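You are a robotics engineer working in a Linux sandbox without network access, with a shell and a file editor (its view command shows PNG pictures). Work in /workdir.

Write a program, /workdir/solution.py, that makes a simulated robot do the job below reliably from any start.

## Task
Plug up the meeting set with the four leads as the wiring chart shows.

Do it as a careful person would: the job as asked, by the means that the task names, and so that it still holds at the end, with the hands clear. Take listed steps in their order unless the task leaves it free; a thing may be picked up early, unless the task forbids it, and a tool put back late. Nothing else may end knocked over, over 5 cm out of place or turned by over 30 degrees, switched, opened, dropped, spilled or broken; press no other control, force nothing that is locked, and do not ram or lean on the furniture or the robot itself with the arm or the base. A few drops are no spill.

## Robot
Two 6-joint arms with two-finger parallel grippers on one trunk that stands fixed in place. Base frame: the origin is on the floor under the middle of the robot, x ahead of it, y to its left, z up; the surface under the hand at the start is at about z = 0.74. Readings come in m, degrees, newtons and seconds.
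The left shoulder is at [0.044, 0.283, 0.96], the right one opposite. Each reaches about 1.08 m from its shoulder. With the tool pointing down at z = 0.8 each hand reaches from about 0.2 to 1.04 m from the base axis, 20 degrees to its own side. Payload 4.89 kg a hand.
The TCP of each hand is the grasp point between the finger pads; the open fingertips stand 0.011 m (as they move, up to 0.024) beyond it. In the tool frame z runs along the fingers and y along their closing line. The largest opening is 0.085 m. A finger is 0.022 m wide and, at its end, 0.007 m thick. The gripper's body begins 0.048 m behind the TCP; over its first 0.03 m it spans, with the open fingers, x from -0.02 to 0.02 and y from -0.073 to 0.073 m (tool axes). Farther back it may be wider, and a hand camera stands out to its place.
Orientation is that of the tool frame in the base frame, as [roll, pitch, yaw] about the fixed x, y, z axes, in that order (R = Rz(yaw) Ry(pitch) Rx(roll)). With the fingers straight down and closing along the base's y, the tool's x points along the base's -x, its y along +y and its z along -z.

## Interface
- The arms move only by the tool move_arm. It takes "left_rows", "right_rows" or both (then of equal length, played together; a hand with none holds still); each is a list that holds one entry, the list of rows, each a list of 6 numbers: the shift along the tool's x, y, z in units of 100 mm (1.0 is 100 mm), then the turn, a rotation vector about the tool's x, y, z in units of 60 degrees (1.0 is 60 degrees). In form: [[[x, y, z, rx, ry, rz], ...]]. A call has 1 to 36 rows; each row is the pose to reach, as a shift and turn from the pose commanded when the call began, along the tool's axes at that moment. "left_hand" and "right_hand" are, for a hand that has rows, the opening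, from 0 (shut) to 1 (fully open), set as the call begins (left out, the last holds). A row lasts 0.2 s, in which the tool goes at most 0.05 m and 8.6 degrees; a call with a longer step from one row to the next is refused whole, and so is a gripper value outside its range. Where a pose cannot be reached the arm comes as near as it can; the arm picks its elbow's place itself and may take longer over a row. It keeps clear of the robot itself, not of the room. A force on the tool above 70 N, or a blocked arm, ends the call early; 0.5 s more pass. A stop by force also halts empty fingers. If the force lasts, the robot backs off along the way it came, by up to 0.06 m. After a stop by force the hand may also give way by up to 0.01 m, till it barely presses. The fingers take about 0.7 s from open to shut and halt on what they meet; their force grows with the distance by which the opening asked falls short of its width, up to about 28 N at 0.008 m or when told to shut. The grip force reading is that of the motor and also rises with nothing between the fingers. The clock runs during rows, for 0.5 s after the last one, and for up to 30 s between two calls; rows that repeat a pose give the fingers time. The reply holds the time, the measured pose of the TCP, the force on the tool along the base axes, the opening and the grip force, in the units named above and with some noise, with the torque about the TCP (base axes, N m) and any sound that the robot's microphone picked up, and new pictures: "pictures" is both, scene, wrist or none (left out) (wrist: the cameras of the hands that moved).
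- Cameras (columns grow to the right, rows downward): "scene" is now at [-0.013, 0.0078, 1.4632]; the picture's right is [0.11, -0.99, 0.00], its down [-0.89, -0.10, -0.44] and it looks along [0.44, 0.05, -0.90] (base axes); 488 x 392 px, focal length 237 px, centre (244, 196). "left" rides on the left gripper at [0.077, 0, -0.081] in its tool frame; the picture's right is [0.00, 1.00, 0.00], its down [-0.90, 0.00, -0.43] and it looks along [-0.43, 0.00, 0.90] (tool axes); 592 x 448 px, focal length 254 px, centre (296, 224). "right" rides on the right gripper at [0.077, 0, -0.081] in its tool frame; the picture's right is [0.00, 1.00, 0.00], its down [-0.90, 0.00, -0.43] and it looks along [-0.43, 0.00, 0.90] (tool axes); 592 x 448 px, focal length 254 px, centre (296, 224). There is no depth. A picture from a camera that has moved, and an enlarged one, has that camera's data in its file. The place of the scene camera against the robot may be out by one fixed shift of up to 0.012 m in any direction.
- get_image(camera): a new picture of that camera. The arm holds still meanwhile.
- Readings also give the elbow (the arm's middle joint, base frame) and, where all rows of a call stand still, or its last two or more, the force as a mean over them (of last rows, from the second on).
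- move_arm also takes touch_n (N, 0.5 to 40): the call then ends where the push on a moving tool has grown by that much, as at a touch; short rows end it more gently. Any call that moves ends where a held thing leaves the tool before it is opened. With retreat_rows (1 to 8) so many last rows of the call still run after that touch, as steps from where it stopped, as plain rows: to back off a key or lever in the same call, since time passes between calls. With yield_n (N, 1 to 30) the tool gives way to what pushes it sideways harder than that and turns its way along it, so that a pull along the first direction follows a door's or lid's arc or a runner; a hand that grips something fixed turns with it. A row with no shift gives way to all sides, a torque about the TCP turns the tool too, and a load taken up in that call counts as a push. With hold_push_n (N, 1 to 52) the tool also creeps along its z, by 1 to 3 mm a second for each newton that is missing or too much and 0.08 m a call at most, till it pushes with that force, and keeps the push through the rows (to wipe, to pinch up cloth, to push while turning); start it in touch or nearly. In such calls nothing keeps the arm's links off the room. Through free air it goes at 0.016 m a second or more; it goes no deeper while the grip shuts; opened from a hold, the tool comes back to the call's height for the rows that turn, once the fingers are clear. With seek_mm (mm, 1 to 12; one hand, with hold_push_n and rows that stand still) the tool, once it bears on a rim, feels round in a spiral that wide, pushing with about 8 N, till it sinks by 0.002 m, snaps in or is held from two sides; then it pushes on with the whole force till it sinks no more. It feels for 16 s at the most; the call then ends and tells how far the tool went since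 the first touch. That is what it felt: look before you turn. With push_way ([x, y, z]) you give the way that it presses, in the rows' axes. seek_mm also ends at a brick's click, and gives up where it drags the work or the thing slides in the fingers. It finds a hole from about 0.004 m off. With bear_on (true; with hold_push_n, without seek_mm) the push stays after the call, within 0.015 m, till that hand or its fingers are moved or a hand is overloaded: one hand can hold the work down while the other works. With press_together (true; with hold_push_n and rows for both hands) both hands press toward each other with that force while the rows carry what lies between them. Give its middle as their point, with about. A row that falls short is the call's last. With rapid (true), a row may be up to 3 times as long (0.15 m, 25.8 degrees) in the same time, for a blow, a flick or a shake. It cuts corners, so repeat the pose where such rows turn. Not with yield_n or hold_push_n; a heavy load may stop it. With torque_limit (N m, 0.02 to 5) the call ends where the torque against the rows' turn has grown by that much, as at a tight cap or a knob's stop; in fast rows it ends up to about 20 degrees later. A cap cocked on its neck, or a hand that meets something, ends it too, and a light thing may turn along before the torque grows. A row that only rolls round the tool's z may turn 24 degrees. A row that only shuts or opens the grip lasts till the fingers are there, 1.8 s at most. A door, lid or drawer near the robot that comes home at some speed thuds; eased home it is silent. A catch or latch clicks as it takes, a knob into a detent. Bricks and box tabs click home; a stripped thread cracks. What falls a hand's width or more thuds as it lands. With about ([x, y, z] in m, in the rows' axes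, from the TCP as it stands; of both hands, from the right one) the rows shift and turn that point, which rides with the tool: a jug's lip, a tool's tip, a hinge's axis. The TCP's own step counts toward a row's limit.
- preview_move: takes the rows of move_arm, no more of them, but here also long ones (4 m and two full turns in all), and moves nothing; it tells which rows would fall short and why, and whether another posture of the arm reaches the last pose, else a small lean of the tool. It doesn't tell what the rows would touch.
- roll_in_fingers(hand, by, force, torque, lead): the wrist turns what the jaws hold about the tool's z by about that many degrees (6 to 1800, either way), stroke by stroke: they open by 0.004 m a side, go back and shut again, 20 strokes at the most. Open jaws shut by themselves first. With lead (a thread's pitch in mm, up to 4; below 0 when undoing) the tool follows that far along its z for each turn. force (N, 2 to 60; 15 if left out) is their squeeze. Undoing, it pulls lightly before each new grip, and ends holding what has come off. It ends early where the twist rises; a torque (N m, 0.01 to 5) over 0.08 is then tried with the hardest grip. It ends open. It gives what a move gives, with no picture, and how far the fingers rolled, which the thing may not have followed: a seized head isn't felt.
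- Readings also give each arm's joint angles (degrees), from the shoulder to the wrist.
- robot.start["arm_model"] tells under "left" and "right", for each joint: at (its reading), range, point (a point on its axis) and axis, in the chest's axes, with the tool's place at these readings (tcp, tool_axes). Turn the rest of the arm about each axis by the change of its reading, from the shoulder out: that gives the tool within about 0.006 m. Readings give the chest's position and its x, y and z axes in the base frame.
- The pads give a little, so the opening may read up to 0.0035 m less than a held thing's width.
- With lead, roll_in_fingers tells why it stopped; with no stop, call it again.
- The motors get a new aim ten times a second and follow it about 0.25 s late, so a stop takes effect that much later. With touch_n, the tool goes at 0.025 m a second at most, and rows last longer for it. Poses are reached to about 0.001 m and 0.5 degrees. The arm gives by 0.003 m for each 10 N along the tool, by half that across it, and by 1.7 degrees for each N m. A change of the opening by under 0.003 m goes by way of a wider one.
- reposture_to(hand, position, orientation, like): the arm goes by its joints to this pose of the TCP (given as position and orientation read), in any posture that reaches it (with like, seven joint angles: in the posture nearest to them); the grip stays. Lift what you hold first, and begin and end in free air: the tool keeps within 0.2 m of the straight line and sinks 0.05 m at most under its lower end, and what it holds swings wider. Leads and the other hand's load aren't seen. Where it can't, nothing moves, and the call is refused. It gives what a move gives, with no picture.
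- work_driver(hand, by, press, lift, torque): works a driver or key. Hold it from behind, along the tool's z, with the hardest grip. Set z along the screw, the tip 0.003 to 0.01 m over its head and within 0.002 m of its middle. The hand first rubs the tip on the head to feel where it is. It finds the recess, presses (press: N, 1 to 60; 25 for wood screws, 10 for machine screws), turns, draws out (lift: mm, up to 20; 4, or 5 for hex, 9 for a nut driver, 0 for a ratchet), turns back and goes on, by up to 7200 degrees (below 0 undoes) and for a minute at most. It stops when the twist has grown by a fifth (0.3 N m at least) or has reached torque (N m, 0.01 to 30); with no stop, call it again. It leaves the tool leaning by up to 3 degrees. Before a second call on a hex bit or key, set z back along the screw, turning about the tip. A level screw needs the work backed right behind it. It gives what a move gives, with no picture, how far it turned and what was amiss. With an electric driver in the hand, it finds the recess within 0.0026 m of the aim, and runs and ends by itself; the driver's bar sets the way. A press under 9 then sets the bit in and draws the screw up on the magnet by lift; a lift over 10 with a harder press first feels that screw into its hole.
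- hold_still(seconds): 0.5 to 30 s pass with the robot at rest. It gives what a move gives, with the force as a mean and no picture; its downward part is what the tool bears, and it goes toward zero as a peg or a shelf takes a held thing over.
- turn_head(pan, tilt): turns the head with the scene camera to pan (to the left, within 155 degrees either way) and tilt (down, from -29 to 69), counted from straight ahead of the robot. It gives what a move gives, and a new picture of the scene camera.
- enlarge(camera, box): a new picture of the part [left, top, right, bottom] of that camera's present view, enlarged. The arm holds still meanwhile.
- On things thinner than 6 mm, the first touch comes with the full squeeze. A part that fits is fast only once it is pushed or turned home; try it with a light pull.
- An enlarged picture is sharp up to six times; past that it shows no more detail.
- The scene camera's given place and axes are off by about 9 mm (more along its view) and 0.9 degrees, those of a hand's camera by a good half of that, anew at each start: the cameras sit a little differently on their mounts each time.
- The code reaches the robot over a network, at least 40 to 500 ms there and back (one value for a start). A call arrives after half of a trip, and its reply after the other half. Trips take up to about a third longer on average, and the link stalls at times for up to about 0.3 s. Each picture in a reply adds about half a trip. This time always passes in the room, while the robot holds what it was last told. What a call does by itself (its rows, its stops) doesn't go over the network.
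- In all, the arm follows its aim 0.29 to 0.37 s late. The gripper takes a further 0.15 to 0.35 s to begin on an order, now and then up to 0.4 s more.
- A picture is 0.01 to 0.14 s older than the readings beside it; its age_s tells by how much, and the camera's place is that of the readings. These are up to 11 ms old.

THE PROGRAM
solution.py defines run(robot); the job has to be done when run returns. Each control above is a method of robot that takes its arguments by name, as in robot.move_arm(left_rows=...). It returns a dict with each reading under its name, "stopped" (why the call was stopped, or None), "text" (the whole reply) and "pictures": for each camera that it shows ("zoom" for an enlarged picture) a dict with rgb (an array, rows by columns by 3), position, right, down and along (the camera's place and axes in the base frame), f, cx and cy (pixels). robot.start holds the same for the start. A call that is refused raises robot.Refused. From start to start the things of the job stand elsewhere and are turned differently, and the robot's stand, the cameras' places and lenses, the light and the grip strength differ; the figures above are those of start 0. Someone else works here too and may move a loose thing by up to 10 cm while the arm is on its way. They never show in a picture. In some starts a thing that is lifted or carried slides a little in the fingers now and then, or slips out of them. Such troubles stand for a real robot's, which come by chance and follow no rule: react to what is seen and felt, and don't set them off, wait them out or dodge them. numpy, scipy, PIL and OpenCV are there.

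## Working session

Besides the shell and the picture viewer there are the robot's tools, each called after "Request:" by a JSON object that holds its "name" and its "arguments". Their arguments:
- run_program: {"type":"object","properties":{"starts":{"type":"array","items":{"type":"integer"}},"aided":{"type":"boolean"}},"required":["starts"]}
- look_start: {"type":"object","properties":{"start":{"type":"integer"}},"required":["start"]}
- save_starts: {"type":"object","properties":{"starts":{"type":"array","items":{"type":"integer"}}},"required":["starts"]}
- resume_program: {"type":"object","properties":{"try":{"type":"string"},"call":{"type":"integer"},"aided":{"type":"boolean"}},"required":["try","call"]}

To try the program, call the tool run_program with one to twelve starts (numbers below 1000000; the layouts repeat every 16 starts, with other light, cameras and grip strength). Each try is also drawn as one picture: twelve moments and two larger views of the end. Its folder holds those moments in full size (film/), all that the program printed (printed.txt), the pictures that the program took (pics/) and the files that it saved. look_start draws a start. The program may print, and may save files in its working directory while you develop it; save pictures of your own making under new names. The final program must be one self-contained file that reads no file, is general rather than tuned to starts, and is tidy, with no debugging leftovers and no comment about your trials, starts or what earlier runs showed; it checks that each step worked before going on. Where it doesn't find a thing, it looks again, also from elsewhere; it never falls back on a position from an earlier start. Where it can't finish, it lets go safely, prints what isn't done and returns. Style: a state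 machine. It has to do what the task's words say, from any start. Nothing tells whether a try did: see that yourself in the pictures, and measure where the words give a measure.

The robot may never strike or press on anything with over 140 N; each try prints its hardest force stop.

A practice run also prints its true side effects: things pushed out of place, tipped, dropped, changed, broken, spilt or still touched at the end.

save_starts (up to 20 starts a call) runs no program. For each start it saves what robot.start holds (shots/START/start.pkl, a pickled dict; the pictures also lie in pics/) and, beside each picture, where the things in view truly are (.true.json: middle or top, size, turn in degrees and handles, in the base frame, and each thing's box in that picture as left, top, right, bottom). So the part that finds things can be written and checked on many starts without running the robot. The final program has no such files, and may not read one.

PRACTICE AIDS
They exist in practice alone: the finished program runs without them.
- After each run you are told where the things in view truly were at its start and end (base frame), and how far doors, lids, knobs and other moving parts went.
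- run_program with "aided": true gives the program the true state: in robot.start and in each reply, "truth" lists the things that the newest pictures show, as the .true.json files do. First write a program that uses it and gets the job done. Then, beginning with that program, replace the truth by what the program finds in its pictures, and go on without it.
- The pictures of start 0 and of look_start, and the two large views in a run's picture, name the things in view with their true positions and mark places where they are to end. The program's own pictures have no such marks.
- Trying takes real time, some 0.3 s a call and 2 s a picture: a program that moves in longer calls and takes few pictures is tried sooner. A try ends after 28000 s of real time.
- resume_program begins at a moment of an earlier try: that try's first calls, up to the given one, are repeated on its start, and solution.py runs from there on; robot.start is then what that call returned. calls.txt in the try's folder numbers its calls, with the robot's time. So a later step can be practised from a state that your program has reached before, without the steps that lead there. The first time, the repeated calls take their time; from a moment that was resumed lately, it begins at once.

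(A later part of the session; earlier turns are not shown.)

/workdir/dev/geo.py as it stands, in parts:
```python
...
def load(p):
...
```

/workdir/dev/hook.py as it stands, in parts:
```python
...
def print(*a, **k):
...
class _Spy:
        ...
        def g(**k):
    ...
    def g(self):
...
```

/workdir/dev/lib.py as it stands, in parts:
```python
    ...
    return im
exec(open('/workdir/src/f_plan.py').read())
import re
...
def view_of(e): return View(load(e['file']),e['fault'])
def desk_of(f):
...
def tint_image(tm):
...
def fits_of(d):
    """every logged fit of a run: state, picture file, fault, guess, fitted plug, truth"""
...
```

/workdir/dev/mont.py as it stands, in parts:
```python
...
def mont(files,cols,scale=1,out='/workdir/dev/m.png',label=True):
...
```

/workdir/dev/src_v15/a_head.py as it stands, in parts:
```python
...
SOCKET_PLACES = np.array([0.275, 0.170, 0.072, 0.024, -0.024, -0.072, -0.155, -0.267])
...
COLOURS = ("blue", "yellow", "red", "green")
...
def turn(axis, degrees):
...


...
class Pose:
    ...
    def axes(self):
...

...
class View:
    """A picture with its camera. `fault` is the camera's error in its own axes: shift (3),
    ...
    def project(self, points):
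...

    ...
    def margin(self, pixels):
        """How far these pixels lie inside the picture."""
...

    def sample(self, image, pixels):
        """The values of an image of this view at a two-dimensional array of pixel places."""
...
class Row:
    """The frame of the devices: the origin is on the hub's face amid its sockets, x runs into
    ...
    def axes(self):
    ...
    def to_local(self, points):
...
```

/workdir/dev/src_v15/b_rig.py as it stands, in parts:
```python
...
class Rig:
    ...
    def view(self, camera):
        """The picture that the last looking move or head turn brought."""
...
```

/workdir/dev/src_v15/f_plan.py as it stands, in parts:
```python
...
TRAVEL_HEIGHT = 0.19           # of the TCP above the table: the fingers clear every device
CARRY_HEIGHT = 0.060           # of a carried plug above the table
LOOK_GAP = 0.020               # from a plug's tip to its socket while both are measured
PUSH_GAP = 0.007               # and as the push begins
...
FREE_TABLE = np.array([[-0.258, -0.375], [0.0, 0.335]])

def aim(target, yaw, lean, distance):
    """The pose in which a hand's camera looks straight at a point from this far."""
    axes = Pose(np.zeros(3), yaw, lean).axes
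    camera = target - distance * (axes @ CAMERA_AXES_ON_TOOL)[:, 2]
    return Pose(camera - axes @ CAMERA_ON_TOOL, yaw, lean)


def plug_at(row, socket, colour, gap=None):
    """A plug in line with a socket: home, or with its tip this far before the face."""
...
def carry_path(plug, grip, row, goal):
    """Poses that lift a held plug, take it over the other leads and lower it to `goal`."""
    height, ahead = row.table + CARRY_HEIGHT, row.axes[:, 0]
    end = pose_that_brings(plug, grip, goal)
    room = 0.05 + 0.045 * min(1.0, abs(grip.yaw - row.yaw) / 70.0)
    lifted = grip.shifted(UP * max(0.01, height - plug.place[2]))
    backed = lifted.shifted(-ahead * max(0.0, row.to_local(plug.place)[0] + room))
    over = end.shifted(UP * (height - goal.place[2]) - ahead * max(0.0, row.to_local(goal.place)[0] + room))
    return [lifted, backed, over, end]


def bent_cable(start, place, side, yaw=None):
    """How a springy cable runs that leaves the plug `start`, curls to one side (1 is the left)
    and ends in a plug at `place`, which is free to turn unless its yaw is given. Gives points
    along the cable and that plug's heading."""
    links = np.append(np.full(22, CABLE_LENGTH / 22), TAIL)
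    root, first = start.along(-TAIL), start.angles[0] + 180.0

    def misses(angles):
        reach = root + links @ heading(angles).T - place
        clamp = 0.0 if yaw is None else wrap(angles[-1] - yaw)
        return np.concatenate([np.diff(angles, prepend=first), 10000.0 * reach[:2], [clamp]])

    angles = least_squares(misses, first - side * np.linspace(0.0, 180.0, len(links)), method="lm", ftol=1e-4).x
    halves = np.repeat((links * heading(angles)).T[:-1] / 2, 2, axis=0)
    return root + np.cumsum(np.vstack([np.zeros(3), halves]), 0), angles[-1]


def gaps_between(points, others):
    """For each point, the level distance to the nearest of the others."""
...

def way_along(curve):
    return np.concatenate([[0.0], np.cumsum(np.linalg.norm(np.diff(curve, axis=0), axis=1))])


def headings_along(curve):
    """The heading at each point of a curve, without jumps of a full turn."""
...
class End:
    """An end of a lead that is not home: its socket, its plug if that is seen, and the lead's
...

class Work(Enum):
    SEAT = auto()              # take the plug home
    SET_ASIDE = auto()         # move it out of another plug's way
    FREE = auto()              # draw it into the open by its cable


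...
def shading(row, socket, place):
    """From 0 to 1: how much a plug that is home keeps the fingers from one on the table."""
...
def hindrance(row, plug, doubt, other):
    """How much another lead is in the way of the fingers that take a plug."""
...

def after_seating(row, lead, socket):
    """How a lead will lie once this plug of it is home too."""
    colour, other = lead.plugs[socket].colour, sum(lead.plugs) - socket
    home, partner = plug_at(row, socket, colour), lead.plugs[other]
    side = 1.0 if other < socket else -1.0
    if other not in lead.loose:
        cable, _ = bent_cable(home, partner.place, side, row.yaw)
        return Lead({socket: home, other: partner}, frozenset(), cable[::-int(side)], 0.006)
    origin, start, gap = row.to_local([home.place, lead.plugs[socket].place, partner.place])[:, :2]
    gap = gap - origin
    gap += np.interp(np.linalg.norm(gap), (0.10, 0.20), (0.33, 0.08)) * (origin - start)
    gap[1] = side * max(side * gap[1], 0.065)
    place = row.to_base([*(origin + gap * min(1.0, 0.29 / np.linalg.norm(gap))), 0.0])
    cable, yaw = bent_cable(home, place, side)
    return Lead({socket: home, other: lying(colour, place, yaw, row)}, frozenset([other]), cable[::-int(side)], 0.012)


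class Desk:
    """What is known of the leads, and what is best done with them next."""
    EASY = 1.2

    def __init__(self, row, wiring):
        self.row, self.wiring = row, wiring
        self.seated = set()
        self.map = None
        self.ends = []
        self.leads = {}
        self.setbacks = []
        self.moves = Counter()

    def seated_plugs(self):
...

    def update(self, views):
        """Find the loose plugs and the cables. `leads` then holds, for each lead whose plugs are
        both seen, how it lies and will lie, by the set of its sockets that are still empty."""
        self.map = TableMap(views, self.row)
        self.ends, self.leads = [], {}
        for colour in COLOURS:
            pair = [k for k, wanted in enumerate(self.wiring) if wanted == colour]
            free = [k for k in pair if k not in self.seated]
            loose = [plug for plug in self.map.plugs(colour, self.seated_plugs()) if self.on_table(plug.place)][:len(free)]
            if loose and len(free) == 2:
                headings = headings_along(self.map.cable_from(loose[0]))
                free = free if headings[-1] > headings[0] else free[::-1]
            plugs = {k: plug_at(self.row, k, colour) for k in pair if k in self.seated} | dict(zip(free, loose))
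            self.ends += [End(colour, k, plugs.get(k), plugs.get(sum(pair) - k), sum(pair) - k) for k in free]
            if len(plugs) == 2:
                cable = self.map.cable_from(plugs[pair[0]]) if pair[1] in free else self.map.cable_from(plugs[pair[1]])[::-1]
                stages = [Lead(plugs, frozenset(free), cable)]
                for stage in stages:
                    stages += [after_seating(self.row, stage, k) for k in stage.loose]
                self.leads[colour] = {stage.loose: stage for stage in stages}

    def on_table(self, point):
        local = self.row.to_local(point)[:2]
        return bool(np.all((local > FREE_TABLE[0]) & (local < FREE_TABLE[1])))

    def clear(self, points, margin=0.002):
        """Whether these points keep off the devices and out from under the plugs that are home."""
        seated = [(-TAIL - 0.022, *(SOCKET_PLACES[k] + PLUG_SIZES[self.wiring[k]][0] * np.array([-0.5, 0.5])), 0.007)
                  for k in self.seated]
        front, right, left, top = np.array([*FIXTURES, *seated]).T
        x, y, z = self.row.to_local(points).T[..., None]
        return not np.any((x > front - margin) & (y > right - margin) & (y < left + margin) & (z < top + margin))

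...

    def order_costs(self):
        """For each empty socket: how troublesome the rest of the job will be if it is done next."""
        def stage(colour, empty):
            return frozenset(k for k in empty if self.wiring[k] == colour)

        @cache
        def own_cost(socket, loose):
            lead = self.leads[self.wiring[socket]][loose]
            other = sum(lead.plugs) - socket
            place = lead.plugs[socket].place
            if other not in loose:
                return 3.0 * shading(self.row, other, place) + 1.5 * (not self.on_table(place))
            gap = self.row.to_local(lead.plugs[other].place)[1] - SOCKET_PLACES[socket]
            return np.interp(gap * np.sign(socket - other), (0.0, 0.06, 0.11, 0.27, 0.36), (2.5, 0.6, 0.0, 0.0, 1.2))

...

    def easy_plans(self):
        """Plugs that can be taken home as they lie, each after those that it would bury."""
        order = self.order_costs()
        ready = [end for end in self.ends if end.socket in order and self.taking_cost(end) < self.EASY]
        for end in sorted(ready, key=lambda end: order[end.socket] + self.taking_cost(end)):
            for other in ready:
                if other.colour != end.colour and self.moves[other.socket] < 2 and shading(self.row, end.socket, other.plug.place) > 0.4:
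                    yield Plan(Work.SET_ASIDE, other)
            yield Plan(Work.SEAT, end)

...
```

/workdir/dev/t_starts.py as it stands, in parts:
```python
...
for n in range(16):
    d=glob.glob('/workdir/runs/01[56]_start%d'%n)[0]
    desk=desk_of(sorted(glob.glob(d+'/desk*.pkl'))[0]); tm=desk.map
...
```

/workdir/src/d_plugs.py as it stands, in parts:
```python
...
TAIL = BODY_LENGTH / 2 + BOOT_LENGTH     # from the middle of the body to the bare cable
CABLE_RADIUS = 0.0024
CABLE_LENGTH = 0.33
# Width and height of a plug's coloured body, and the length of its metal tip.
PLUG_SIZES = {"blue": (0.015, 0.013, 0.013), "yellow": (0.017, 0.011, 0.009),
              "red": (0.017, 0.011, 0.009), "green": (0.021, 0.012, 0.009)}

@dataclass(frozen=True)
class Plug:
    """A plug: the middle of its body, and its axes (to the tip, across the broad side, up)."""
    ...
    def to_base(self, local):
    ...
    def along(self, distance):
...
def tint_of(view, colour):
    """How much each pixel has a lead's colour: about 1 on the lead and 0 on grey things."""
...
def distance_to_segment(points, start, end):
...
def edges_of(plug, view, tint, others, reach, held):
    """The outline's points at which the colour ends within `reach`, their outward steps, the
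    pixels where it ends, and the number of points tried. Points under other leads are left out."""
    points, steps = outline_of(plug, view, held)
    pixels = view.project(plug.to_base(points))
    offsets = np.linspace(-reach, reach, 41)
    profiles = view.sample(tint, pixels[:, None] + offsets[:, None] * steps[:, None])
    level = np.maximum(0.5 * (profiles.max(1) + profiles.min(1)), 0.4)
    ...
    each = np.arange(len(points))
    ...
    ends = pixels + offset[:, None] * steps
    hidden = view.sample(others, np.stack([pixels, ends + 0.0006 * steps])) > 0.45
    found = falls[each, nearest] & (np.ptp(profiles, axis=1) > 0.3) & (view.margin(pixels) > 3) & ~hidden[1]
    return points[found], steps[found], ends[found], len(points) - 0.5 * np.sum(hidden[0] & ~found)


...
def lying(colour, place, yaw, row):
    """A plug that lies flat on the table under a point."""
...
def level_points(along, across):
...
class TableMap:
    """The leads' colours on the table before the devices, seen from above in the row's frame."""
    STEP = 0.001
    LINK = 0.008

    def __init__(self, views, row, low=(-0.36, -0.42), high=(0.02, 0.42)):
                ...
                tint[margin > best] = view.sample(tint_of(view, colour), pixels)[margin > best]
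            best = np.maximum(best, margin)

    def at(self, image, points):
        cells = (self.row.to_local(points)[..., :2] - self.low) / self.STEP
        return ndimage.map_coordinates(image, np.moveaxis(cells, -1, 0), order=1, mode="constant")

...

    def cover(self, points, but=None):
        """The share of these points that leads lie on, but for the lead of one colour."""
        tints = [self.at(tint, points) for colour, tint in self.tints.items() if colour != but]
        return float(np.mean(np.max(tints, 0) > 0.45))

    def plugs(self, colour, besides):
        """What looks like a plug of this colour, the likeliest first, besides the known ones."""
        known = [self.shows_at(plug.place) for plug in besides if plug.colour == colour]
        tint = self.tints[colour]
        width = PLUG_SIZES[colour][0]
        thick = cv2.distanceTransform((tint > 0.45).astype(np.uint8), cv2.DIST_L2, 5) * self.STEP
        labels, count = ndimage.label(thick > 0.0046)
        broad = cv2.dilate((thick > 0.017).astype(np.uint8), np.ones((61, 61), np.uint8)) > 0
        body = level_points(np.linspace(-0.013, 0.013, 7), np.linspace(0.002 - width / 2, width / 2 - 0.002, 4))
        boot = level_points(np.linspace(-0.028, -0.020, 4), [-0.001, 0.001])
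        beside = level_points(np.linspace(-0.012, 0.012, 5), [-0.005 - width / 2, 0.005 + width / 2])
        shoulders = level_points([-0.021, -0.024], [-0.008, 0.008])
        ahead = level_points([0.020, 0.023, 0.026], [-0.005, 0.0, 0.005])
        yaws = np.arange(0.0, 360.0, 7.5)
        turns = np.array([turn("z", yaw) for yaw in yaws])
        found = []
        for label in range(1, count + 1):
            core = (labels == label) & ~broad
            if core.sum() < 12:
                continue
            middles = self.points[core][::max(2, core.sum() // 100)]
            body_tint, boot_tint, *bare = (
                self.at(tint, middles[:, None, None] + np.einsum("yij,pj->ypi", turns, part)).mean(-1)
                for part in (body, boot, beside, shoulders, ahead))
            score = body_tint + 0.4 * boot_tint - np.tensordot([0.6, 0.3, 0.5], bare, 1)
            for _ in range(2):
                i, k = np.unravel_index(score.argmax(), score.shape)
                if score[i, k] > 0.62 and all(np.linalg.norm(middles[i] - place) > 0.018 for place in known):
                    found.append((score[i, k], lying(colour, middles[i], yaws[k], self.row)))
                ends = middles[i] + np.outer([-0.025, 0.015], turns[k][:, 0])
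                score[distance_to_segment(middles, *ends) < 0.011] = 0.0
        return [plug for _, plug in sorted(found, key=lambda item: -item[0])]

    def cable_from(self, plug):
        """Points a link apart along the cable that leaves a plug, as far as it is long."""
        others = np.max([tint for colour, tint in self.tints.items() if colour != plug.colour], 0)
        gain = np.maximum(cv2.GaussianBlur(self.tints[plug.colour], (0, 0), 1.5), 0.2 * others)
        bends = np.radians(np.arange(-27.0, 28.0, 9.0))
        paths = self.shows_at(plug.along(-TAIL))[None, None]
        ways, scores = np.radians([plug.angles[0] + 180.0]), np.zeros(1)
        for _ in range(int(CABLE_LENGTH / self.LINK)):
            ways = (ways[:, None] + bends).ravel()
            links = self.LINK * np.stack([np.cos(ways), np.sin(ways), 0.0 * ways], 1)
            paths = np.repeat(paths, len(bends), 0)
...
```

```bash
cd /workdir && cat > dev/t_fit7.py <<'EOF'
exec(open('/workdir/dev/lib.py').read())
np.set_printoptions(precision=1)
ims=[]
for run,call in [('015_start6',189),('016_start9',155),('016_start10',179)]:
    e=[e for e in fits_of('/workdir/runs/'+run) if e['call']==call][0]
    v=view_of(e); g=e['guess']
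    t=tint_of(v,g.colour); o=np.max([tint_of(v,c) for c in COLOURS if c!=g.colour],0)
    ims+= [np.ascontiguousarray(v.rgb[:,:,::-1]),(np.stack([t,t,o],-1)*255).astype(np.uint8)]
    if call==189: print(t[200:330:8,293], v.rgb[275,293], v.rgb[200,293], v.rgb[400,100])
mont(ims,4,0.7)
EOF
python3 dev/t_fit7.py
```

```text
[1.  1.  1.  1.  1.  1.  1.  1.  0.2 0.2 0.2 0.2 0.  0.  0.  0.  0. ] [188 177 152] [ 80  98 140] [132 118  89]
```

View /workdir/dev/m.png

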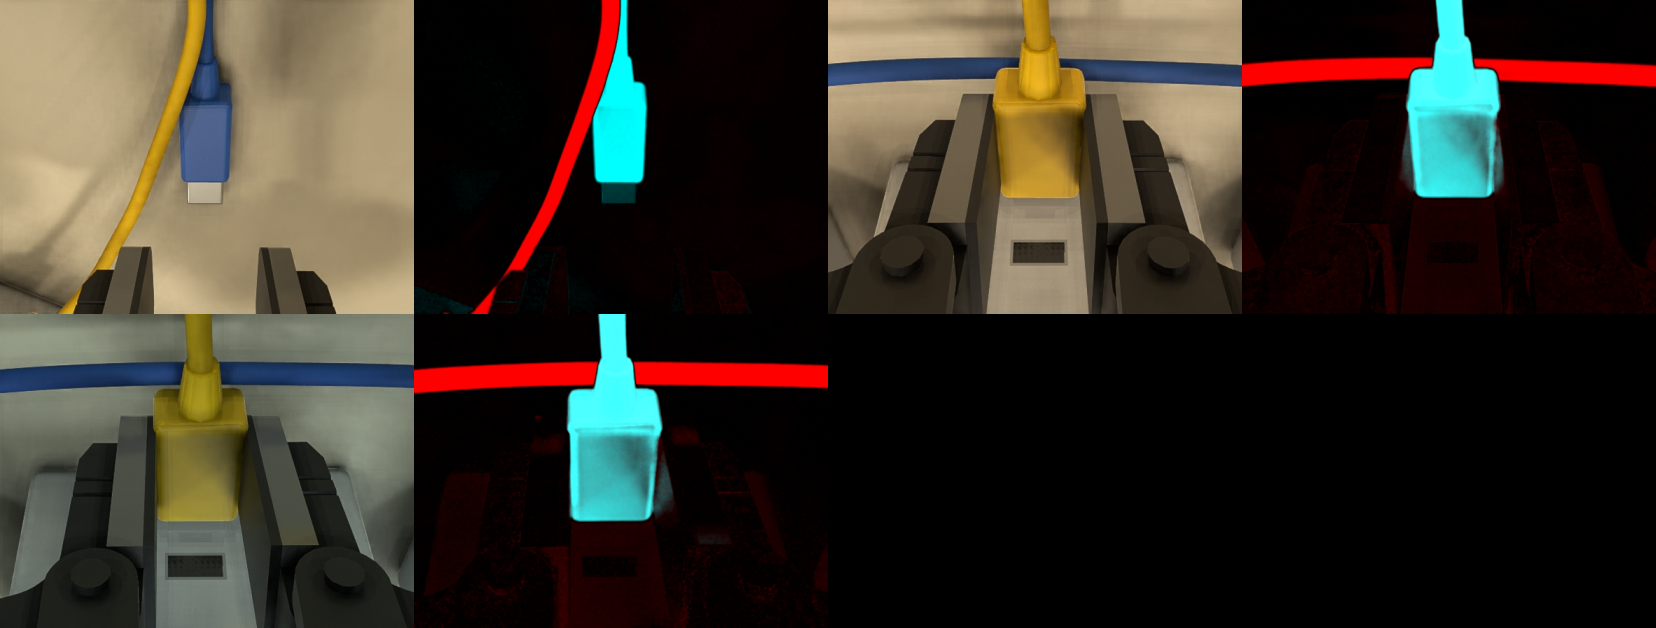

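```bash
cd /workdir && grep -n -B14 -A6 '#189 ' runs/015_start6/log.txt | cut -c1-170; ls runs/015_start6/ | grep -E 'v018[0-9]'
```

```text
413-CHOOSE (t=376)
414-  seated [1, 2, 3, 4, 5, 6, 7]
415-  end 0 blue [-114.   171.   -25.5] [37.5  0.   0. ]
416-  costs {0: 1.8} taking {0: 1.2}
417-    #184 preview ok
418-  plan #184 SEAT 0 blue [-114.   171.   -25.5] [37.5  0.   0. ] left 15.0 yaw 37
419-INSPECT (t=376)
420-    #185 t381.9 l n20 [-121.5  163.   158.6] [-180.0, -0.3, -142.6] F[ 0.5 -1.  -0.1] w24.6 g0 left_hand=0.29
421-    #186 enlarge left
422-      truth [-114.  172.  -26.] yaw 38.0 tilt 90 [0.74, 0.753]
423-      truth [-14.  72.  -0.] yaw 0.0 tilt 90 [0.765, 0.779]
424-      fit blue [-108.2  175.7  -24.4] [38.5 -0.1 -0.7] share 0.51  change [ 1.9 -0.5  1.5] [-0.7 -0.1  1. ]
425-    #187 preview ok
426-    #188 t385.2 l n6 [-113.2  172.5   43. ] [179.9, 15.0, -141.5] F[ 0.5  0.1 -0.5] w24.6 g0 
427:    #189 enlarge left
428-      truth [-114.  172.  -26.] yaw 38.0 tilt 90 [0.74, 0.753]
429-      truth [-14.  72.  -0.] yaw 0.0 tilt 90 [0.765, 0.779]
430-      fit blue [-115.7  170.2  -20.2] [ 38.6  -1.4 -80.1] share 0.67  change [-9.3  0.2  4.3] [100.6  -0.9   1.3]
431-  !!  inspect the plug lies on its side
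432-RECOVER (t=385)
433-    #190 t391.8 l n23 [-269.   715.   306.6] [-179.9, 0.1, -179.9] F[ 0.3  0.2 -0.2] w24.6 g0 
v0186_inspect.jpg
v0189_inspect.jpg
```

```bash
cd /workdir && python3 - <<'EOF'
s=open('src/d_plugs.py').read()
s=s.replace('''    hidden = view.sample(others, np.stack([pixels, ends + 0.0006 * steps])) > 0.45
''','''    hidden = (view.sample(others, np.stack([pixels, ends + 0.0006 * steps])) > 0.45) & (not held)
''')
s=s.replace("len(points) - 0.5 * np.sum(hidden[0] & ~found)","len(points) - 0.6 * np.sum(hidden.any(0) & ~found)")
s=s.replace('''    def cover(self, points, but=None):
        """The share of these points that leads lie on, but for the lead of one colour."""
        tints = [self.at(tint, points) for colour, tint in self.tints.items() if colour != but]
        return float(np.mean(np.max(tints, 0) > 0.45))
''','''    def cover(self, points, but=None):
        """The share of these points that leads lie on, but for the lead of one colour."""
        return float(np.mean(self.at(self.others[but], points) > 0.45))
''')
s=s.replace('''            best = np.maximum(best, margin)

    def at(''','''            best = np.maximum(best, margin)
        self.others = {but: np.max([self.tints[colour] for colour in COLOURS if colour != but], 0)
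                       for but in (*COLOURS, None)}

    def at(''')
s=s.replace('''        tint = self.tints[colour]
        width = PLUG_SIZES[colour][0]
''','''        bridged = cv2.morphologyEx(self.tints[colour], cv2.MORPH_CLOSE, cv2.getStructuringElement(cv2.MORPH_ELLIPSE, (9, 9)))
        tint = np.maximum(self.tints[colour], np.minimum(bridged, self.others[colour]))
        width = PLUG_SIZES[colour][0]
''')
s=s.replace('''        others = np.max([tint for colour, tint in self.tints.items() if colour != plug.colour], 0)
        gain = np.maximum(cv2.GaussianBlur(self.tints[plug.colour], (0, 0), 1.5), 0.2 * others)
''','''        gain = np.maximum(cv2.GaussianBlur(self.tints[plug.colour], (0, 0), 1.5), 0.2 * self.others[plug.colour])
''')
open('src/d_plugs.py','w').write(s)
EOF
cat > dev/t_det.py <<'EOF'
exec(open('/workdir/dev/lib.py').read())
ims=[]
for f in sys.argv[1:]:
    desk=desk_of(f); tm=desk.map
    im=np.zeros(tm.points.shape[:2]+(3,),np.uint8); best=np.zeros(im.shape[:2])
    for v in tm.views:
        px=v.project(tm.points); m=v.margin(px); im[m>best]=v.sample(v.rgb,px)[m>best]; best=np.maximum(best,m)
    im=np.ascontiguousarray(im[::-1,::-1,::-1])
    def P(p):
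        c=(desk.row.to_local(p)[:2]-tm.low)/tm.STEP
        return int(im.shape[1]-1-c[1]),int(im.shape[0]-1-c[0])
    for e in desk.ends:
        if e.plug:
            cv2.arrowedLine(im,P(e.plug.place),P(e.plug.along(0.035)),(255,255,255),1); cv2.putText(im,str(e.socket),P(e.plug.along(0.045)),0,0.6,(255,0,255),2)
    for c,st in desk.leads.items():
        for p in st[max(st,key=len)].cable: cv2.circle(im,P(p),1,(255,255,255),-1)
    cv2.putText(im,f[9:],(4,im.shape[0]-10),0,0.7,(0,255,255),2); ims.append(im)
mont(ims,2,0.9)
EOF
ls runs/016_start8/desk*; ls runs/016_start9/desk* | head -5
```

```text
runs/016_start8/desk0022.pkl
runs/016_start8/desk0040.pkl
runs/016_start8/desk0058.pkl
runs/016_start8/desk0076.pkl
runs/016_start8/desk0094.pkl
runs/016_start8/desk0100.pkl
runs/016_start8/desk0120.pkl
runs/016_start8/desk0138.pkl
runs/016_start8/desk0150.pkl
runs/016_start8/desk0159.pkl
runs/016_start8/desk0171.pkl
runs/016_start8/desk0180.pkl
runs/016_start8/desk0192.pkl
runs/016_start8/desk0201.pkl
runs/016_start8/desk0213.pkl
runs/016_start8/desk0219.pkl
runs/016_start8/desk0231.pkl
runs/016_start8/desk0271.pkl
runs/016_start8/desk0283.pkl
runs/016_start8/desk0292.pkl
runs/016_start8/desk0304.pkl
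runs/016_start8/desk0316.pkl
runs/016_start8/desk0328.pkl
runs/016_start8/desk0330.pkl
runs/016_start8/desk0342.pkl
runs/016_start8/desk0344.pkl
runs/016_start8/desk0356.pkl
runs/016_start8/desk0358.pkl
runs/016_start8/desk0370.pkl
runs/016_start8/desk0372.pkl
runs/016_start8/desk0384.pkl
runs/016_start8/desk0386.pkl
runs/016_start8/desk0398.pkl
runs/016_start8/desk0400.pkl
runs/016_start8/desk0412.pkl
runs/016_start8/desk0414.pkl
runs/016_start8/desk0426.pkl
runs/016_start8/desk0428.pkl
runs/016_start8/desk0440.pkl
runs/016_start8/desk0442.pkl
runs/016_start8/desk0454.pkl
runs/016_start8/desk0456.pkl
runs/016_start8/desk0468.pkl
runs/016_start8/desk0470.pkl
runs/016_start8/desk0482.pkl
runs/016_start8/desk0484.pkl
runs/016_start8/desk0496.pkl
runs/016_start8/desk0498.pkl
runs/016_start8/desk0510.pkl
runs/016_start8/desk0512.pkl
runs/016_start8/desk0524.pkl
runs/016_start8/desk0526.pkl
runs/016_start8/desk0538.pkl
runs/016_start8/desk0540.pkl
runs/016_start8/desk0552.pkl
runs/016_start8/desk0554.pkl
runs/016_start8/desk0566.pkl
runs/016_start8/desk0568.pkl
runs/016_start8/desk0580.pkl
runs/016_start8/desk0582.pkl
runs/016_start8/desk0594.pkl
runs/016_start8/desk0596.pkl
runs/016_start8/desk0608.pkl
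runs/016_start8/desk0610.pkl
runs/016_start8/desk0622.pkl
runs/016_start8/desk0624.pkl
runs/016_start8/desk0636.pkl
runs/016_start8/desk0638.pkl
runs/016_start8/desk0650.pkl
runs/016_start9/desk0022.pkl
runs/016_start9/desk0040.pkl
runs/016_start9/desk0060.pkl
runs/016_start9/desk0077.pkl
runs/016_start9/desk0086.pkl
```

```bash
cd /workdir && python3 dev/t_det.py runs/016_start8/desk0138.pkl runs/016_start8/desk0150.pkl runs/016_start8/desk0171.pkl runs/016_start8/desk0213.pkl runs/016_start9/desk0077.pkl runs/016_start8/desk0283.pkl
```

```text
(no output)
```

View /workdir/dev/m.png

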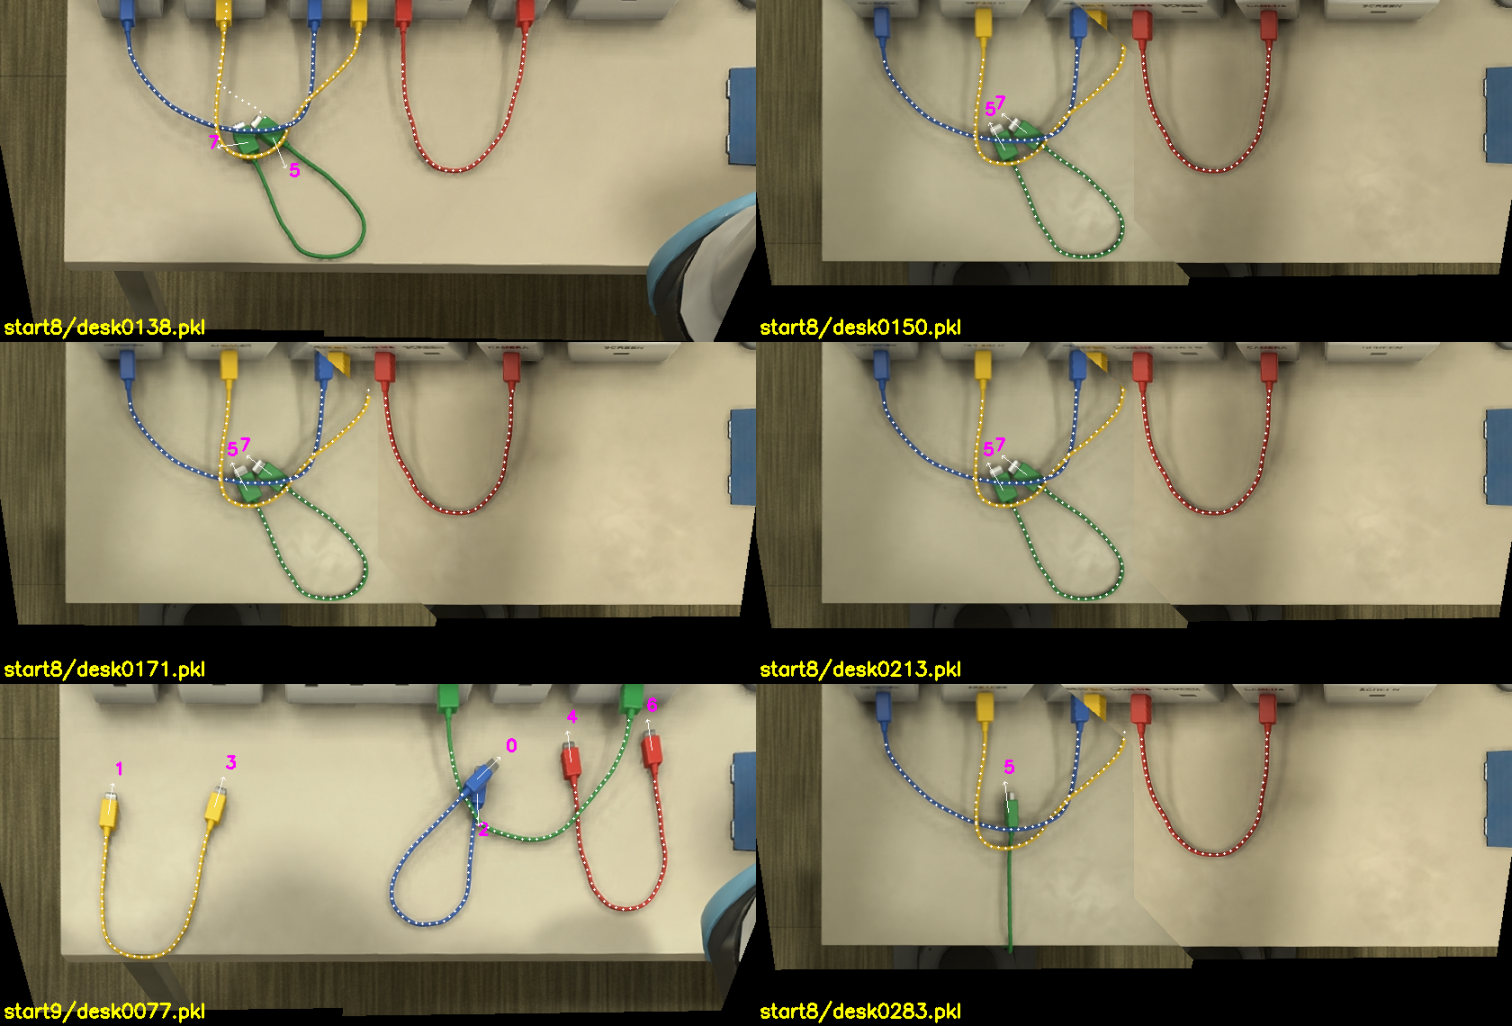

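```bash
cd /workdir && python3 - <<'EOF'
s=open('src/d_plugs.py').read()
old=s[s.index("        body = level_points(np.linspace(-0.013"):s.index("    def cable_from")]
new='''        body = level_points(np.linspace(-0.013, 0.013, 7), np.linspace(0.002 - width / 2, width / 2 - 0.002, 4))
        boot = level_points(np.linspace(-0.028, -0.020, 4), [-0.001, 0.001])
        beside = level_points(np.linspace(-0.012, 0.012, 5), [-0.005 - width / 2, 0.005 + width / 2])
        shoulders = level_points([-0.021, -0.024], [-0.008, 0.008])
        ahead = level_points([0.020, 0.023, 0.026], [-0.005, 0.0, 0.005])
        cables = [np.array([[-TAIL - way, bend * way ** 2 / 2, 0.0] for way in (0.012, 0.020, 0.028)])
                  for bend in np.linspace(-24.0, 24.0, 7)]
        yaws = np.arange(0.0, 360.0, 7.5)
        turns = np.array([turn("z", yaw) for yaw in yaws])
        found = []
        for label in range(1, count + 1):
            core = (labels == label) & ~broad
            if core.sum() < 12:
                continue
            middles = self.points[core][::max(2, core.sum() // 100)]
            shares = [self.at(tint, middles[:, None, None] + np.einsum("yij,pj->ypi", turns, part)).mean(-1)
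                      for part in (body, boot, beside, shoulders, ahead, *cables)]
            score = np.tensordot([1.0, 0.3, -0.6, -0.3, -0.4], shares[:5], 1) + 0.4 * np.max(shares[5:], 0)
            for _ in range(2):
                i, k = np.unravel_index(score.argmax(), score.shape)
                if score[i, k] > 0.75 and all(np.linalg.norm(middles[i] - place) > 0.018 for place in known):
                    found.append((score[i, k], lying(colour, middles[i], yaws[k], self.row)))
                ends = middles[i] + np.outer([-0.025, 0.015], turns[k][:, 0])
                score[distance_to_segment(middles, *ends) < 0.011] = 0.0
        return [plug for _, plug in sorted(found, key=lambda item: -item[0])]

'''
s=s.replace(old,new)
open('src/d_plugs.py','w').write(s)
EOF
python3 dev/t_det.py runs/016_start8/desk0138.pkl runs/016_start9/desk0077.pkl runs/016_start9/desk0086.pkl runs/016_start8/desk0283.pkl
cat > dev/t_det2.py <<'EOF'
exec(open('/workdir/dev/lib.py').read())
# compare detections with those of the logged runs
from multiprocessing import Pool
def one(f):
    views,row,wiring,seated,setbacks,moves=pickle.load(open(f,'rb'))
    row=Row(*row); tm=TableMap([View(*v) for v in views],row)
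    n=int(f[-8:-4]); txt=open(f[:-12]+'log.txt').read()
    known=[plug_at(row,k,wiring[k]) for k in seated]
    out=[]
    for c in COLOURS:
        want=2-sum(wiring[k]==c for k in seated)
        ps=[p for p in tm.plugs(c,known) if np.all((row.to_local(p.place)[:2]>FREE_TABLE[0])&(row.to_local(p.place)[:2]<FREE_TABLE[1]))]
        if len(ps)!=want: out.append('%s %s want %d got %s'%(f[14:],c,want,[np.round(row.to_local(p.place)[:2]*1000) for p in ps]))
    return out
fs=[f for f in sorted(glob.glob('/workdir/runs/%s_*/desk*.pkl'%sys.argv[1])) if not ('016_start8' in f and int(f[-8:-4])>230)]
with Pool(2) as P:
    for o in P.map(one,fs):
        for l in o: print(l)
print(len(fs))
EOF
time python3 dev/t_det2.py '01[567]'
```

```text
015_start4/desk0130.pkl green want 2 got [array([-108., -117.])]
015_start7/desk0167.pkl yellow want 0 got [array([-1., 33.])]
016_start10/desk0168.pkl blue want 0 got [array([-34.,  52.])]
016_start9/desk0144.pkl blue want 0 got [array([-37.,  55.])]
016_start9/desk0163.pkl blue want 0 got [array([-38.,  55.])]
016_start9/desk0182.pkl blue want 0 got [array([-38.,  56.])]
016_start9/desk0205.pkl blue want 0 got [array([-38.,  56.])]
202
real	2m23.556s
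user	4m5.963s
sys	0m9.904s
```

View /workdir/dev/m.png

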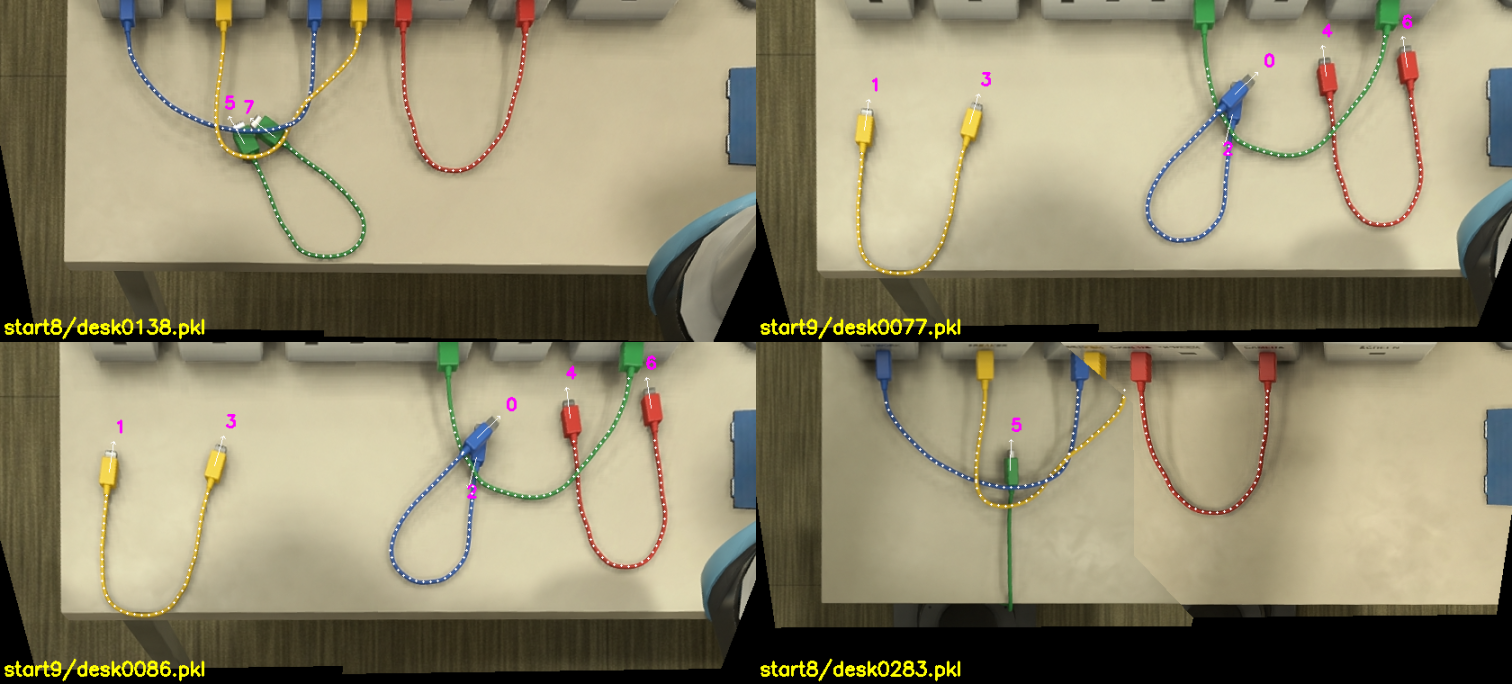

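```bash
cd /workdir && python3 - <<'EOF'
s=open('src/d_plugs.py').read()
s=s.replace("    LINK = 0.008\n","")
s=s.replace("for _ in range(int(CABLE_LENGTH / self.LINK)):","for _ in range(LINKS):")
s=s.replace("links = self.LINK * np.stack","links = CABLE_LENGTH / LINKS * np.stack")
s=s.replace("CABLE_LENGTH = 0.33\n","CABLE_LENGTH = 0.33\nLINKS = 44                               # in the chain of points that stands for a cable\n")
open('src/d_plugs.py','w').write(s)

s=open('src/f_plan.py').read()
s=s.replace("np.append(np.full(22, CABLE_LENGTH / 22), TAIL)","np.append(np.full(LINKS // 2, 2 * CABLE_LENGTH / LINKS), TAIL)")
s=s.replace("CARRY_HEIGHT = 0.060           # of a carried plug above the table\n","")
s=s.replace('''    height, ahead = row.table + CARRY_HEIGHT, row.axes[:, 0]
''','''    height = row.table + np.clip(0.05 + 0.25 * np.linalg.norm(goal.place - plug.place), 0.06, 0.11)
    ahead = row.axes[:, 0]
''')
s=s.replace('''def way_along(curve):''','''def crossings(curve, other):
    """The numbers of the links at which a curve crosses another, seen from above."""
    def straddled(one, two):
        spans, offsets = np.diff(one, axis=0)[:, None], two - one[:-1, None]
        return np.diff(spans[..., 0] * offsets[..., 1] > spans[..., 1] * offsets[..., 0], axis=1)

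    return np.nonzero(straddled(curve, other) & straddled(other, curve).T)[0]


def way_along(curve):''')
old=s[s.index('@dataclass\nclass Lead'):s.index('class Work')]
new='''@dataclass(eq=False)
class Lead:
    """A lead as it lies, or as it is foreseen to lie once more of its plugs are home."""
    colour: str
    plugs: dict                # by socket
    loose: frozenset           # the sockets whose plugs are not home
    cable: np.ndarray          # from its left plug to its right one
    doubt: float = 0.0         # how far it may lie from there

    def line_from(self, socket):
        """Points along the whole lead, from the tip of one plug to that of the other."""
        first, last = self.plugs[socket], self.plugs[sum(self.plugs) - socket]
        cable = self.cable if socket == min(self.plugs) else self.cable[::-1]
        return np.vstack([first.along(first.nose), cable, last.along(last.nose)])

    @property
    def line(self):
        return self.line_from(min(self.plugs))


'''
s=s.replace(old,new)
old=s[s.index('def after_seating'):s.index('class Desk')]
new='''def entanglement(row, socket, lead, after, other, under):
    """How badly another lead fares when a plug is taken home: whether it is swept along, and,
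    if it lies on top, whether it is dragged or the moved cable is hooked round it."""
    start, end = lead.line_from(socket), after.line_from(socket)
    low = slice(LINKS // 2, None)
    swept = np.linspace(start[low], end[low], 16)[2:].reshape(-1, 3)
    cost = sum(np.interp(gaps_between(other.plugs[k].place[None], swept)[0], (0.01, 0.025), (0.7, 0.0)) for k in other.loose)
    met = crossings(start, other.line) if under else []
    if len(met):
        moved = np.linalg.norm((end - start)[met, :2], axis=1).max() + 0.002 * max(0, LINKS // 2 - met[0])
        cost += np.interp(moved, (0.02, 0.18), (0.0, (0.4, 1.2, 2.0)[len(other.loose)]))
        route = np.array([lead.plugs[socket].place, row.to_base([-0.06, SOCKET_PLACES[socket], 0.0]), end[0]])
        cost += (2.5, 1.5, 1.0)[len(other.loose)] * (len(crossings(route, other.line)) % 2)
    return cost


def awkwardness(row, socket, lead):
    """How troublesome it is, by the lead's own lie, to take this plug of it home next."""
    other, place = sum(lead.plugs) - socket, lead.plugs[socket].place
    if other not in lead.loose:
        return 3.0 * shading(row, other, place) + 1.5 * (not on_table(row, place))
    gap = row.to_local(lead.plugs[other].place)[1] - SOCKET_PLACES[socket]
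    return np.interp(gap * np.sign(socket - other), (0.0, 0.06, 0.11, 0.27, 0.36), (2.5, 0.6, 0.0, 0.0, 1.2))


def after_seating(row, lead, socket):
    """How a lead will lie once this plug of it is home too."""
    colour, other = lead.colour, sum(lead.plugs) - socket
    home, partner = plug_at(row, socket, colour), lead.plugs[other]
    side = 1 if other < socket else -1
    if other not in lead.loose:
        cable, _ = bent_cable(home, partner.place, side, row.yaw)
        return Lead(colour, {socket: home, other: partner}, frozenset(), cable[::-side], 0.006)
    origin, start, gap = row.to_local([home.place, lead.plugs[socket].place, partner.place])[:, :2]
    gap = gap - origin
    gap += np.interp(np.linalg.norm(gap), (0.10, 0.20), (0.33, 0.08)) * (origin - start)
    gap[1] = side * max(side * gap[1], 0.065)
    place = row.to_base([*(origin + gap * min(1.0, 0.29 / np.linalg.norm(gap))), 0.0])
    cable, yaw = bent_cable(home, place, side)
    return Lead(colour, {socket: home, other: lying(colour, place, yaw, row)}, frozenset([other]), cable[::-side], 0.012)


class Forecast:
    """A search through the orders in which the loose plugs can be taken home. A state is the
    leads as they lie and the set of pairs of colours whose first lies under its second."""

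    def __init__(self, row):
        self.row = row
        self.seated = cache(lambda lead, socket: after_seating(row, lead, socket))
        self.meetings = cache(lambda lead, other: len(crossings(lead.line, other.line)))
        self.own_cost = cache(lambda lead, socket: awkwardness(row, socket, lead))
        self.pair_cost = cache(self.pair_cost)
        self.orders = cache(self.orders)

    def pair_cost(self, lead, socket, other, under):
        return (hindrance(self.row, lead.plugs[socket], lead.doubt, other) + 0.25 * (len(other.loose) == 1)
                + entanglement(self.row, socket, lead, self.seated(lead, socket), other, under))

    def step(self, leads, pile, lead, socket):
        """The cost of taking a plug home, and the state that follows."""
        after, others, pile = self.seated(lead, socket), leads - {lead}, set(pile)
        cost = self.own_cost(lead, socket)
        for other in others:
            below, above = (lead.colour, other.colour), (other.colour, lead.colour)
            cost += self.pair_cost(lead, socket, other, below in pile)
            kept = self.meetings(lead, other) if below in pile else 0
            pile -= {above} if after.loose and self.meetings(after, other) else {above, below}
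            if other.loose and self.meetings(after, other) > kept:
                pile.add(above)
        return cost, others | {after}, frozenset(pile)

    def orders(self, leads, pile):
        """For each plug that could be next, the cost of the best order that begins with it and
        that order's sockets; the cheapest first."""
        found = []
        for lead in leads:
            for socket in lead.loose:
                cost, *state = self.step(leads, pile, lead, socket)
                rest, sockets = (self.orders(*state) or [(0.0, ())])[0]
                found.append((cost + rest, (socket, *sockets)))
        return sorted(found)


'''
s=s.replace(old,new)
s=s.replace('''def aim(target''','''def on_table(row, point):
    local = row.to_local(point)[:2]
    return bool(np.all((local > FREE_TABLE[0]) & (local < FREE_TABLE[1])))


def aim(target''')
old=s[s.index('    def update(self, views)'):s.index('    def clear(self')]
new='''    def update(self, views):
        """Find the loose plugs, the run of each lead whose plugs are both seen, and which of
        these lies under which."""
        self.map, self.forecast = TableMap(views, self.row), Forecast(self.row)
        self.ends, self.leads = [], {}
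        for colour in COLOURS:
            pair = [k for k, wanted in enumerate(self.wiring) if wanted == colour]
            free = [k for k in pair if k not in self.seated]
            loose = [plug for plug in self.map.plugs(colour, self.seated_plugs()) if on_table(self.row, plug.place)][:len(free)]
            if loose and len(free) == 2:
                headings = headings_along(self.map.cable_from(loose[0]))
                free = free if headings[-1] > headings[0] else free[::-1]
            plugs = {k: plug_at(self.row, k, colour) for k in pair if k in self.seated} | dict(zip(free, loose))
            self.ends += [End(colour, k, plugs.get(k), plugs.get(sum(pair) - k), sum(pair) - k) for k in free]
            if len(plugs) == 2:
                cable = self.map.cable_from(plugs[pair[0]]) if pair[1] in free else self.map.cable_from(plugs[pair[1]])[::-1]
                self.leads[colour] = Lead(colour, plugs, frozenset(free), cable)
        self.pile = frozenset((lead.colour, other.colour) for lead, other in itertools.permutations(self.leads.values(), 2)
                              if lead.loose and self.map.covers(other.colour, lead.cable))

    def orders(self):
        return self.forecast.orders(frozenset(self.leads.values()), self.pile)

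'''
s=s.replace(old,new)
old=s[s.index('    def order_costs(self)'):s.index('    def easy_plans')]
s=s.replace(old,'')
s=s.replace("order = self.order_costs()","order = {sockets[0]: cost for cost, sockets in self.orders()}")
s=s.replace("self.on_table(place)","on_table(self.row, place)")
s=s.replace("        self.leads = {}\n","        self.leads = {}\n        self.pile = frozenset()\n        self.forecast = None\n")
open('src/f_plan.py','w').write(s)

s=open('src/d_plugs.py').read()
s=s.replace('''    def plugs(self, colour, besides):''','''    def covers(self, colour, cable):
        """Whether the lead of this colour shows on top of a cable."""
        return self.at(self.tints[colour], np.linspace(cable[:-1], cable[1:], 5)).max() > 0.55

    def plugs(self, colour, besides):''')
open('src/d_plugs.py','w').write(s)
EOF
cat > dev/t_order.py <<'EOF'
exec(open('/workdir/dev/lib.py').read())
ims=[]
for n in range(16):
    d=glob.glob('/workdir/runs/01[56]_start%d'%n)[0]
    desk=desk_of(sorted(glob.glob(d+'/desk*.pkl'))[0]); tm=desk.map
    t=time.time(); o=desk.orders(); t=time.time()-t
    F=desk.forecast; state=(frozenset(desk.leads.values()),desk.pile); txt=''
    for k in o[0][1]:
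        lead=[l for l in state[0] if k in l.loose][0]
        c,*state=F.step(*state,lead,k); txt+=' %s%d:%.1f'%(lead.colour[0],k,c)
    print(n,'%.1f'%o[0][0],txt,'|',[a[0]+'<'+b[0] for a,b in desk.pile],'%.1fs'%t,F.orders.cache_info().currsize)
    im=tint_image(tm)
    def P(p):
        c = (desk.row.to_local(p)[:2] - tm.low) / tm.STEP
        return int(im.shape[1] - 1 - c[1]), int(im.shape[0] - 1 - c[0])
    for l in state[0]:
        for p in l.cable: cv2.circle(im,P(p),1,(200,200,200),-1)
    cv2.putText(im,'%d: %s'%(n,txt),(4,im.shape[0]-10),0,0.75,(255,255,255),2)
    ims.append(im)
mont(ims,3,0.62)
EOF
python3 dev/t_order.py
```

```text
0 9.5  b0:0.5 b2:0.8 y3:3.2 y1:1.9 r4:1.1 r6:0.5 g7:0.0 g5:1.5 | ['r<g'] 0.5s 930
1 10.7  r4:0.0 g5:2.8 g7:0.8 r6:0.0 b2:1.4 y3:1.3 b0:0.5 y1:3.9 | ['b<g'] 0.4s 972
2 12.2  b0:0.1 b2:0.3 y3:2.9 y1:3.7 r4:0.0 g7:1.3 r6:2.4 g5:1.5 | [] 0.3s 1258
3 9.8  b0:0.0 b2:0.7 y3:2.9 y1:3.6 g5:0.6 r4:0.4 g7:0.9 r6:0.7 | [] 0.4s 1024
4 10.8  r4:0.9 r6:1.5 y3:0.0 b0:0.2 b2:4.5 y1:0.5 g7:0.1 g5:3.1 | ['b<y', 'r<g'] 0.3s 1120
5 8.5  g5:1.7 r4:0.4 g7:0.8 r6:4.1 y3:0.0 y1:0.0 b0:1.2 b2:0.2 | ['b<y'] 0.3s 1260
6 8.8  y3:0.2 y1:0.0 b0:4.4 b2:0.2 r4:0.0 r6:0.0 g7:3.8 g5:0.3 | [] 0.3s 1116
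7 11.3  b2:2.1 y3:0.5 b0:0.6 y1:4.5 g5:0.5 r4:0.6 g7:0.7 r6:1.8 | [] 0.3s 1190
8 13.2  b2:3.2 r4:0.2 r6:0.9 g7:3.2 g5:1.4 y3:0.5 b0:0.7 y1:2.9 | ['g<b'] 0.3s 918
9 11.3  b0:1.2 b2:1.6 r6:2.5 g7:1.4 r4:0.8 g5:0.4 y3:3.1 y1:0.4 | ['g<b'] 0.3s 1020
10 3.8  y3:0.0 b0:0.9 b2:0.8 y1:0.8 g7:0.2 g5:0.0 r4:0.0 r6:0.9 | [] 0.3s 870
11 13.7  r6:0.6 r4:0.0 b2:2.5 g7:3.2 g5:1.3 y3:3.0 y1:0.5 b0:2.6 | ['b<g'] 0.3s 1116
12 13.3  g7:0.0 g5:0.1 r4:2.7 r6:6.6 y1:0.4 b0:3.0 b2:0.2 y3:0.2 | ['b<y', 'r<g'] 0.3s 1088
13 8.6  b2:0.9 y3:0.9 b0:0.8 y1:4.3 g7:0.0 g5:0.2 r4:1.5 r6:0.0 | ['g<r'] 0.3s 952
14 10.4  b0:0.7 b2:0.0 y3:5.3 y1:0.2 g7:1.5 r4:0.9 g5:1.8 r6:0.1 | ['y<b'] 0.4s 1188
15 10.3  y3:0.0 b0:0.9 y1:2.8 b2:0.1 g5:1.9 r4:1.8 g7:1.2 r6:1.5 | [] 0.3s 896
```

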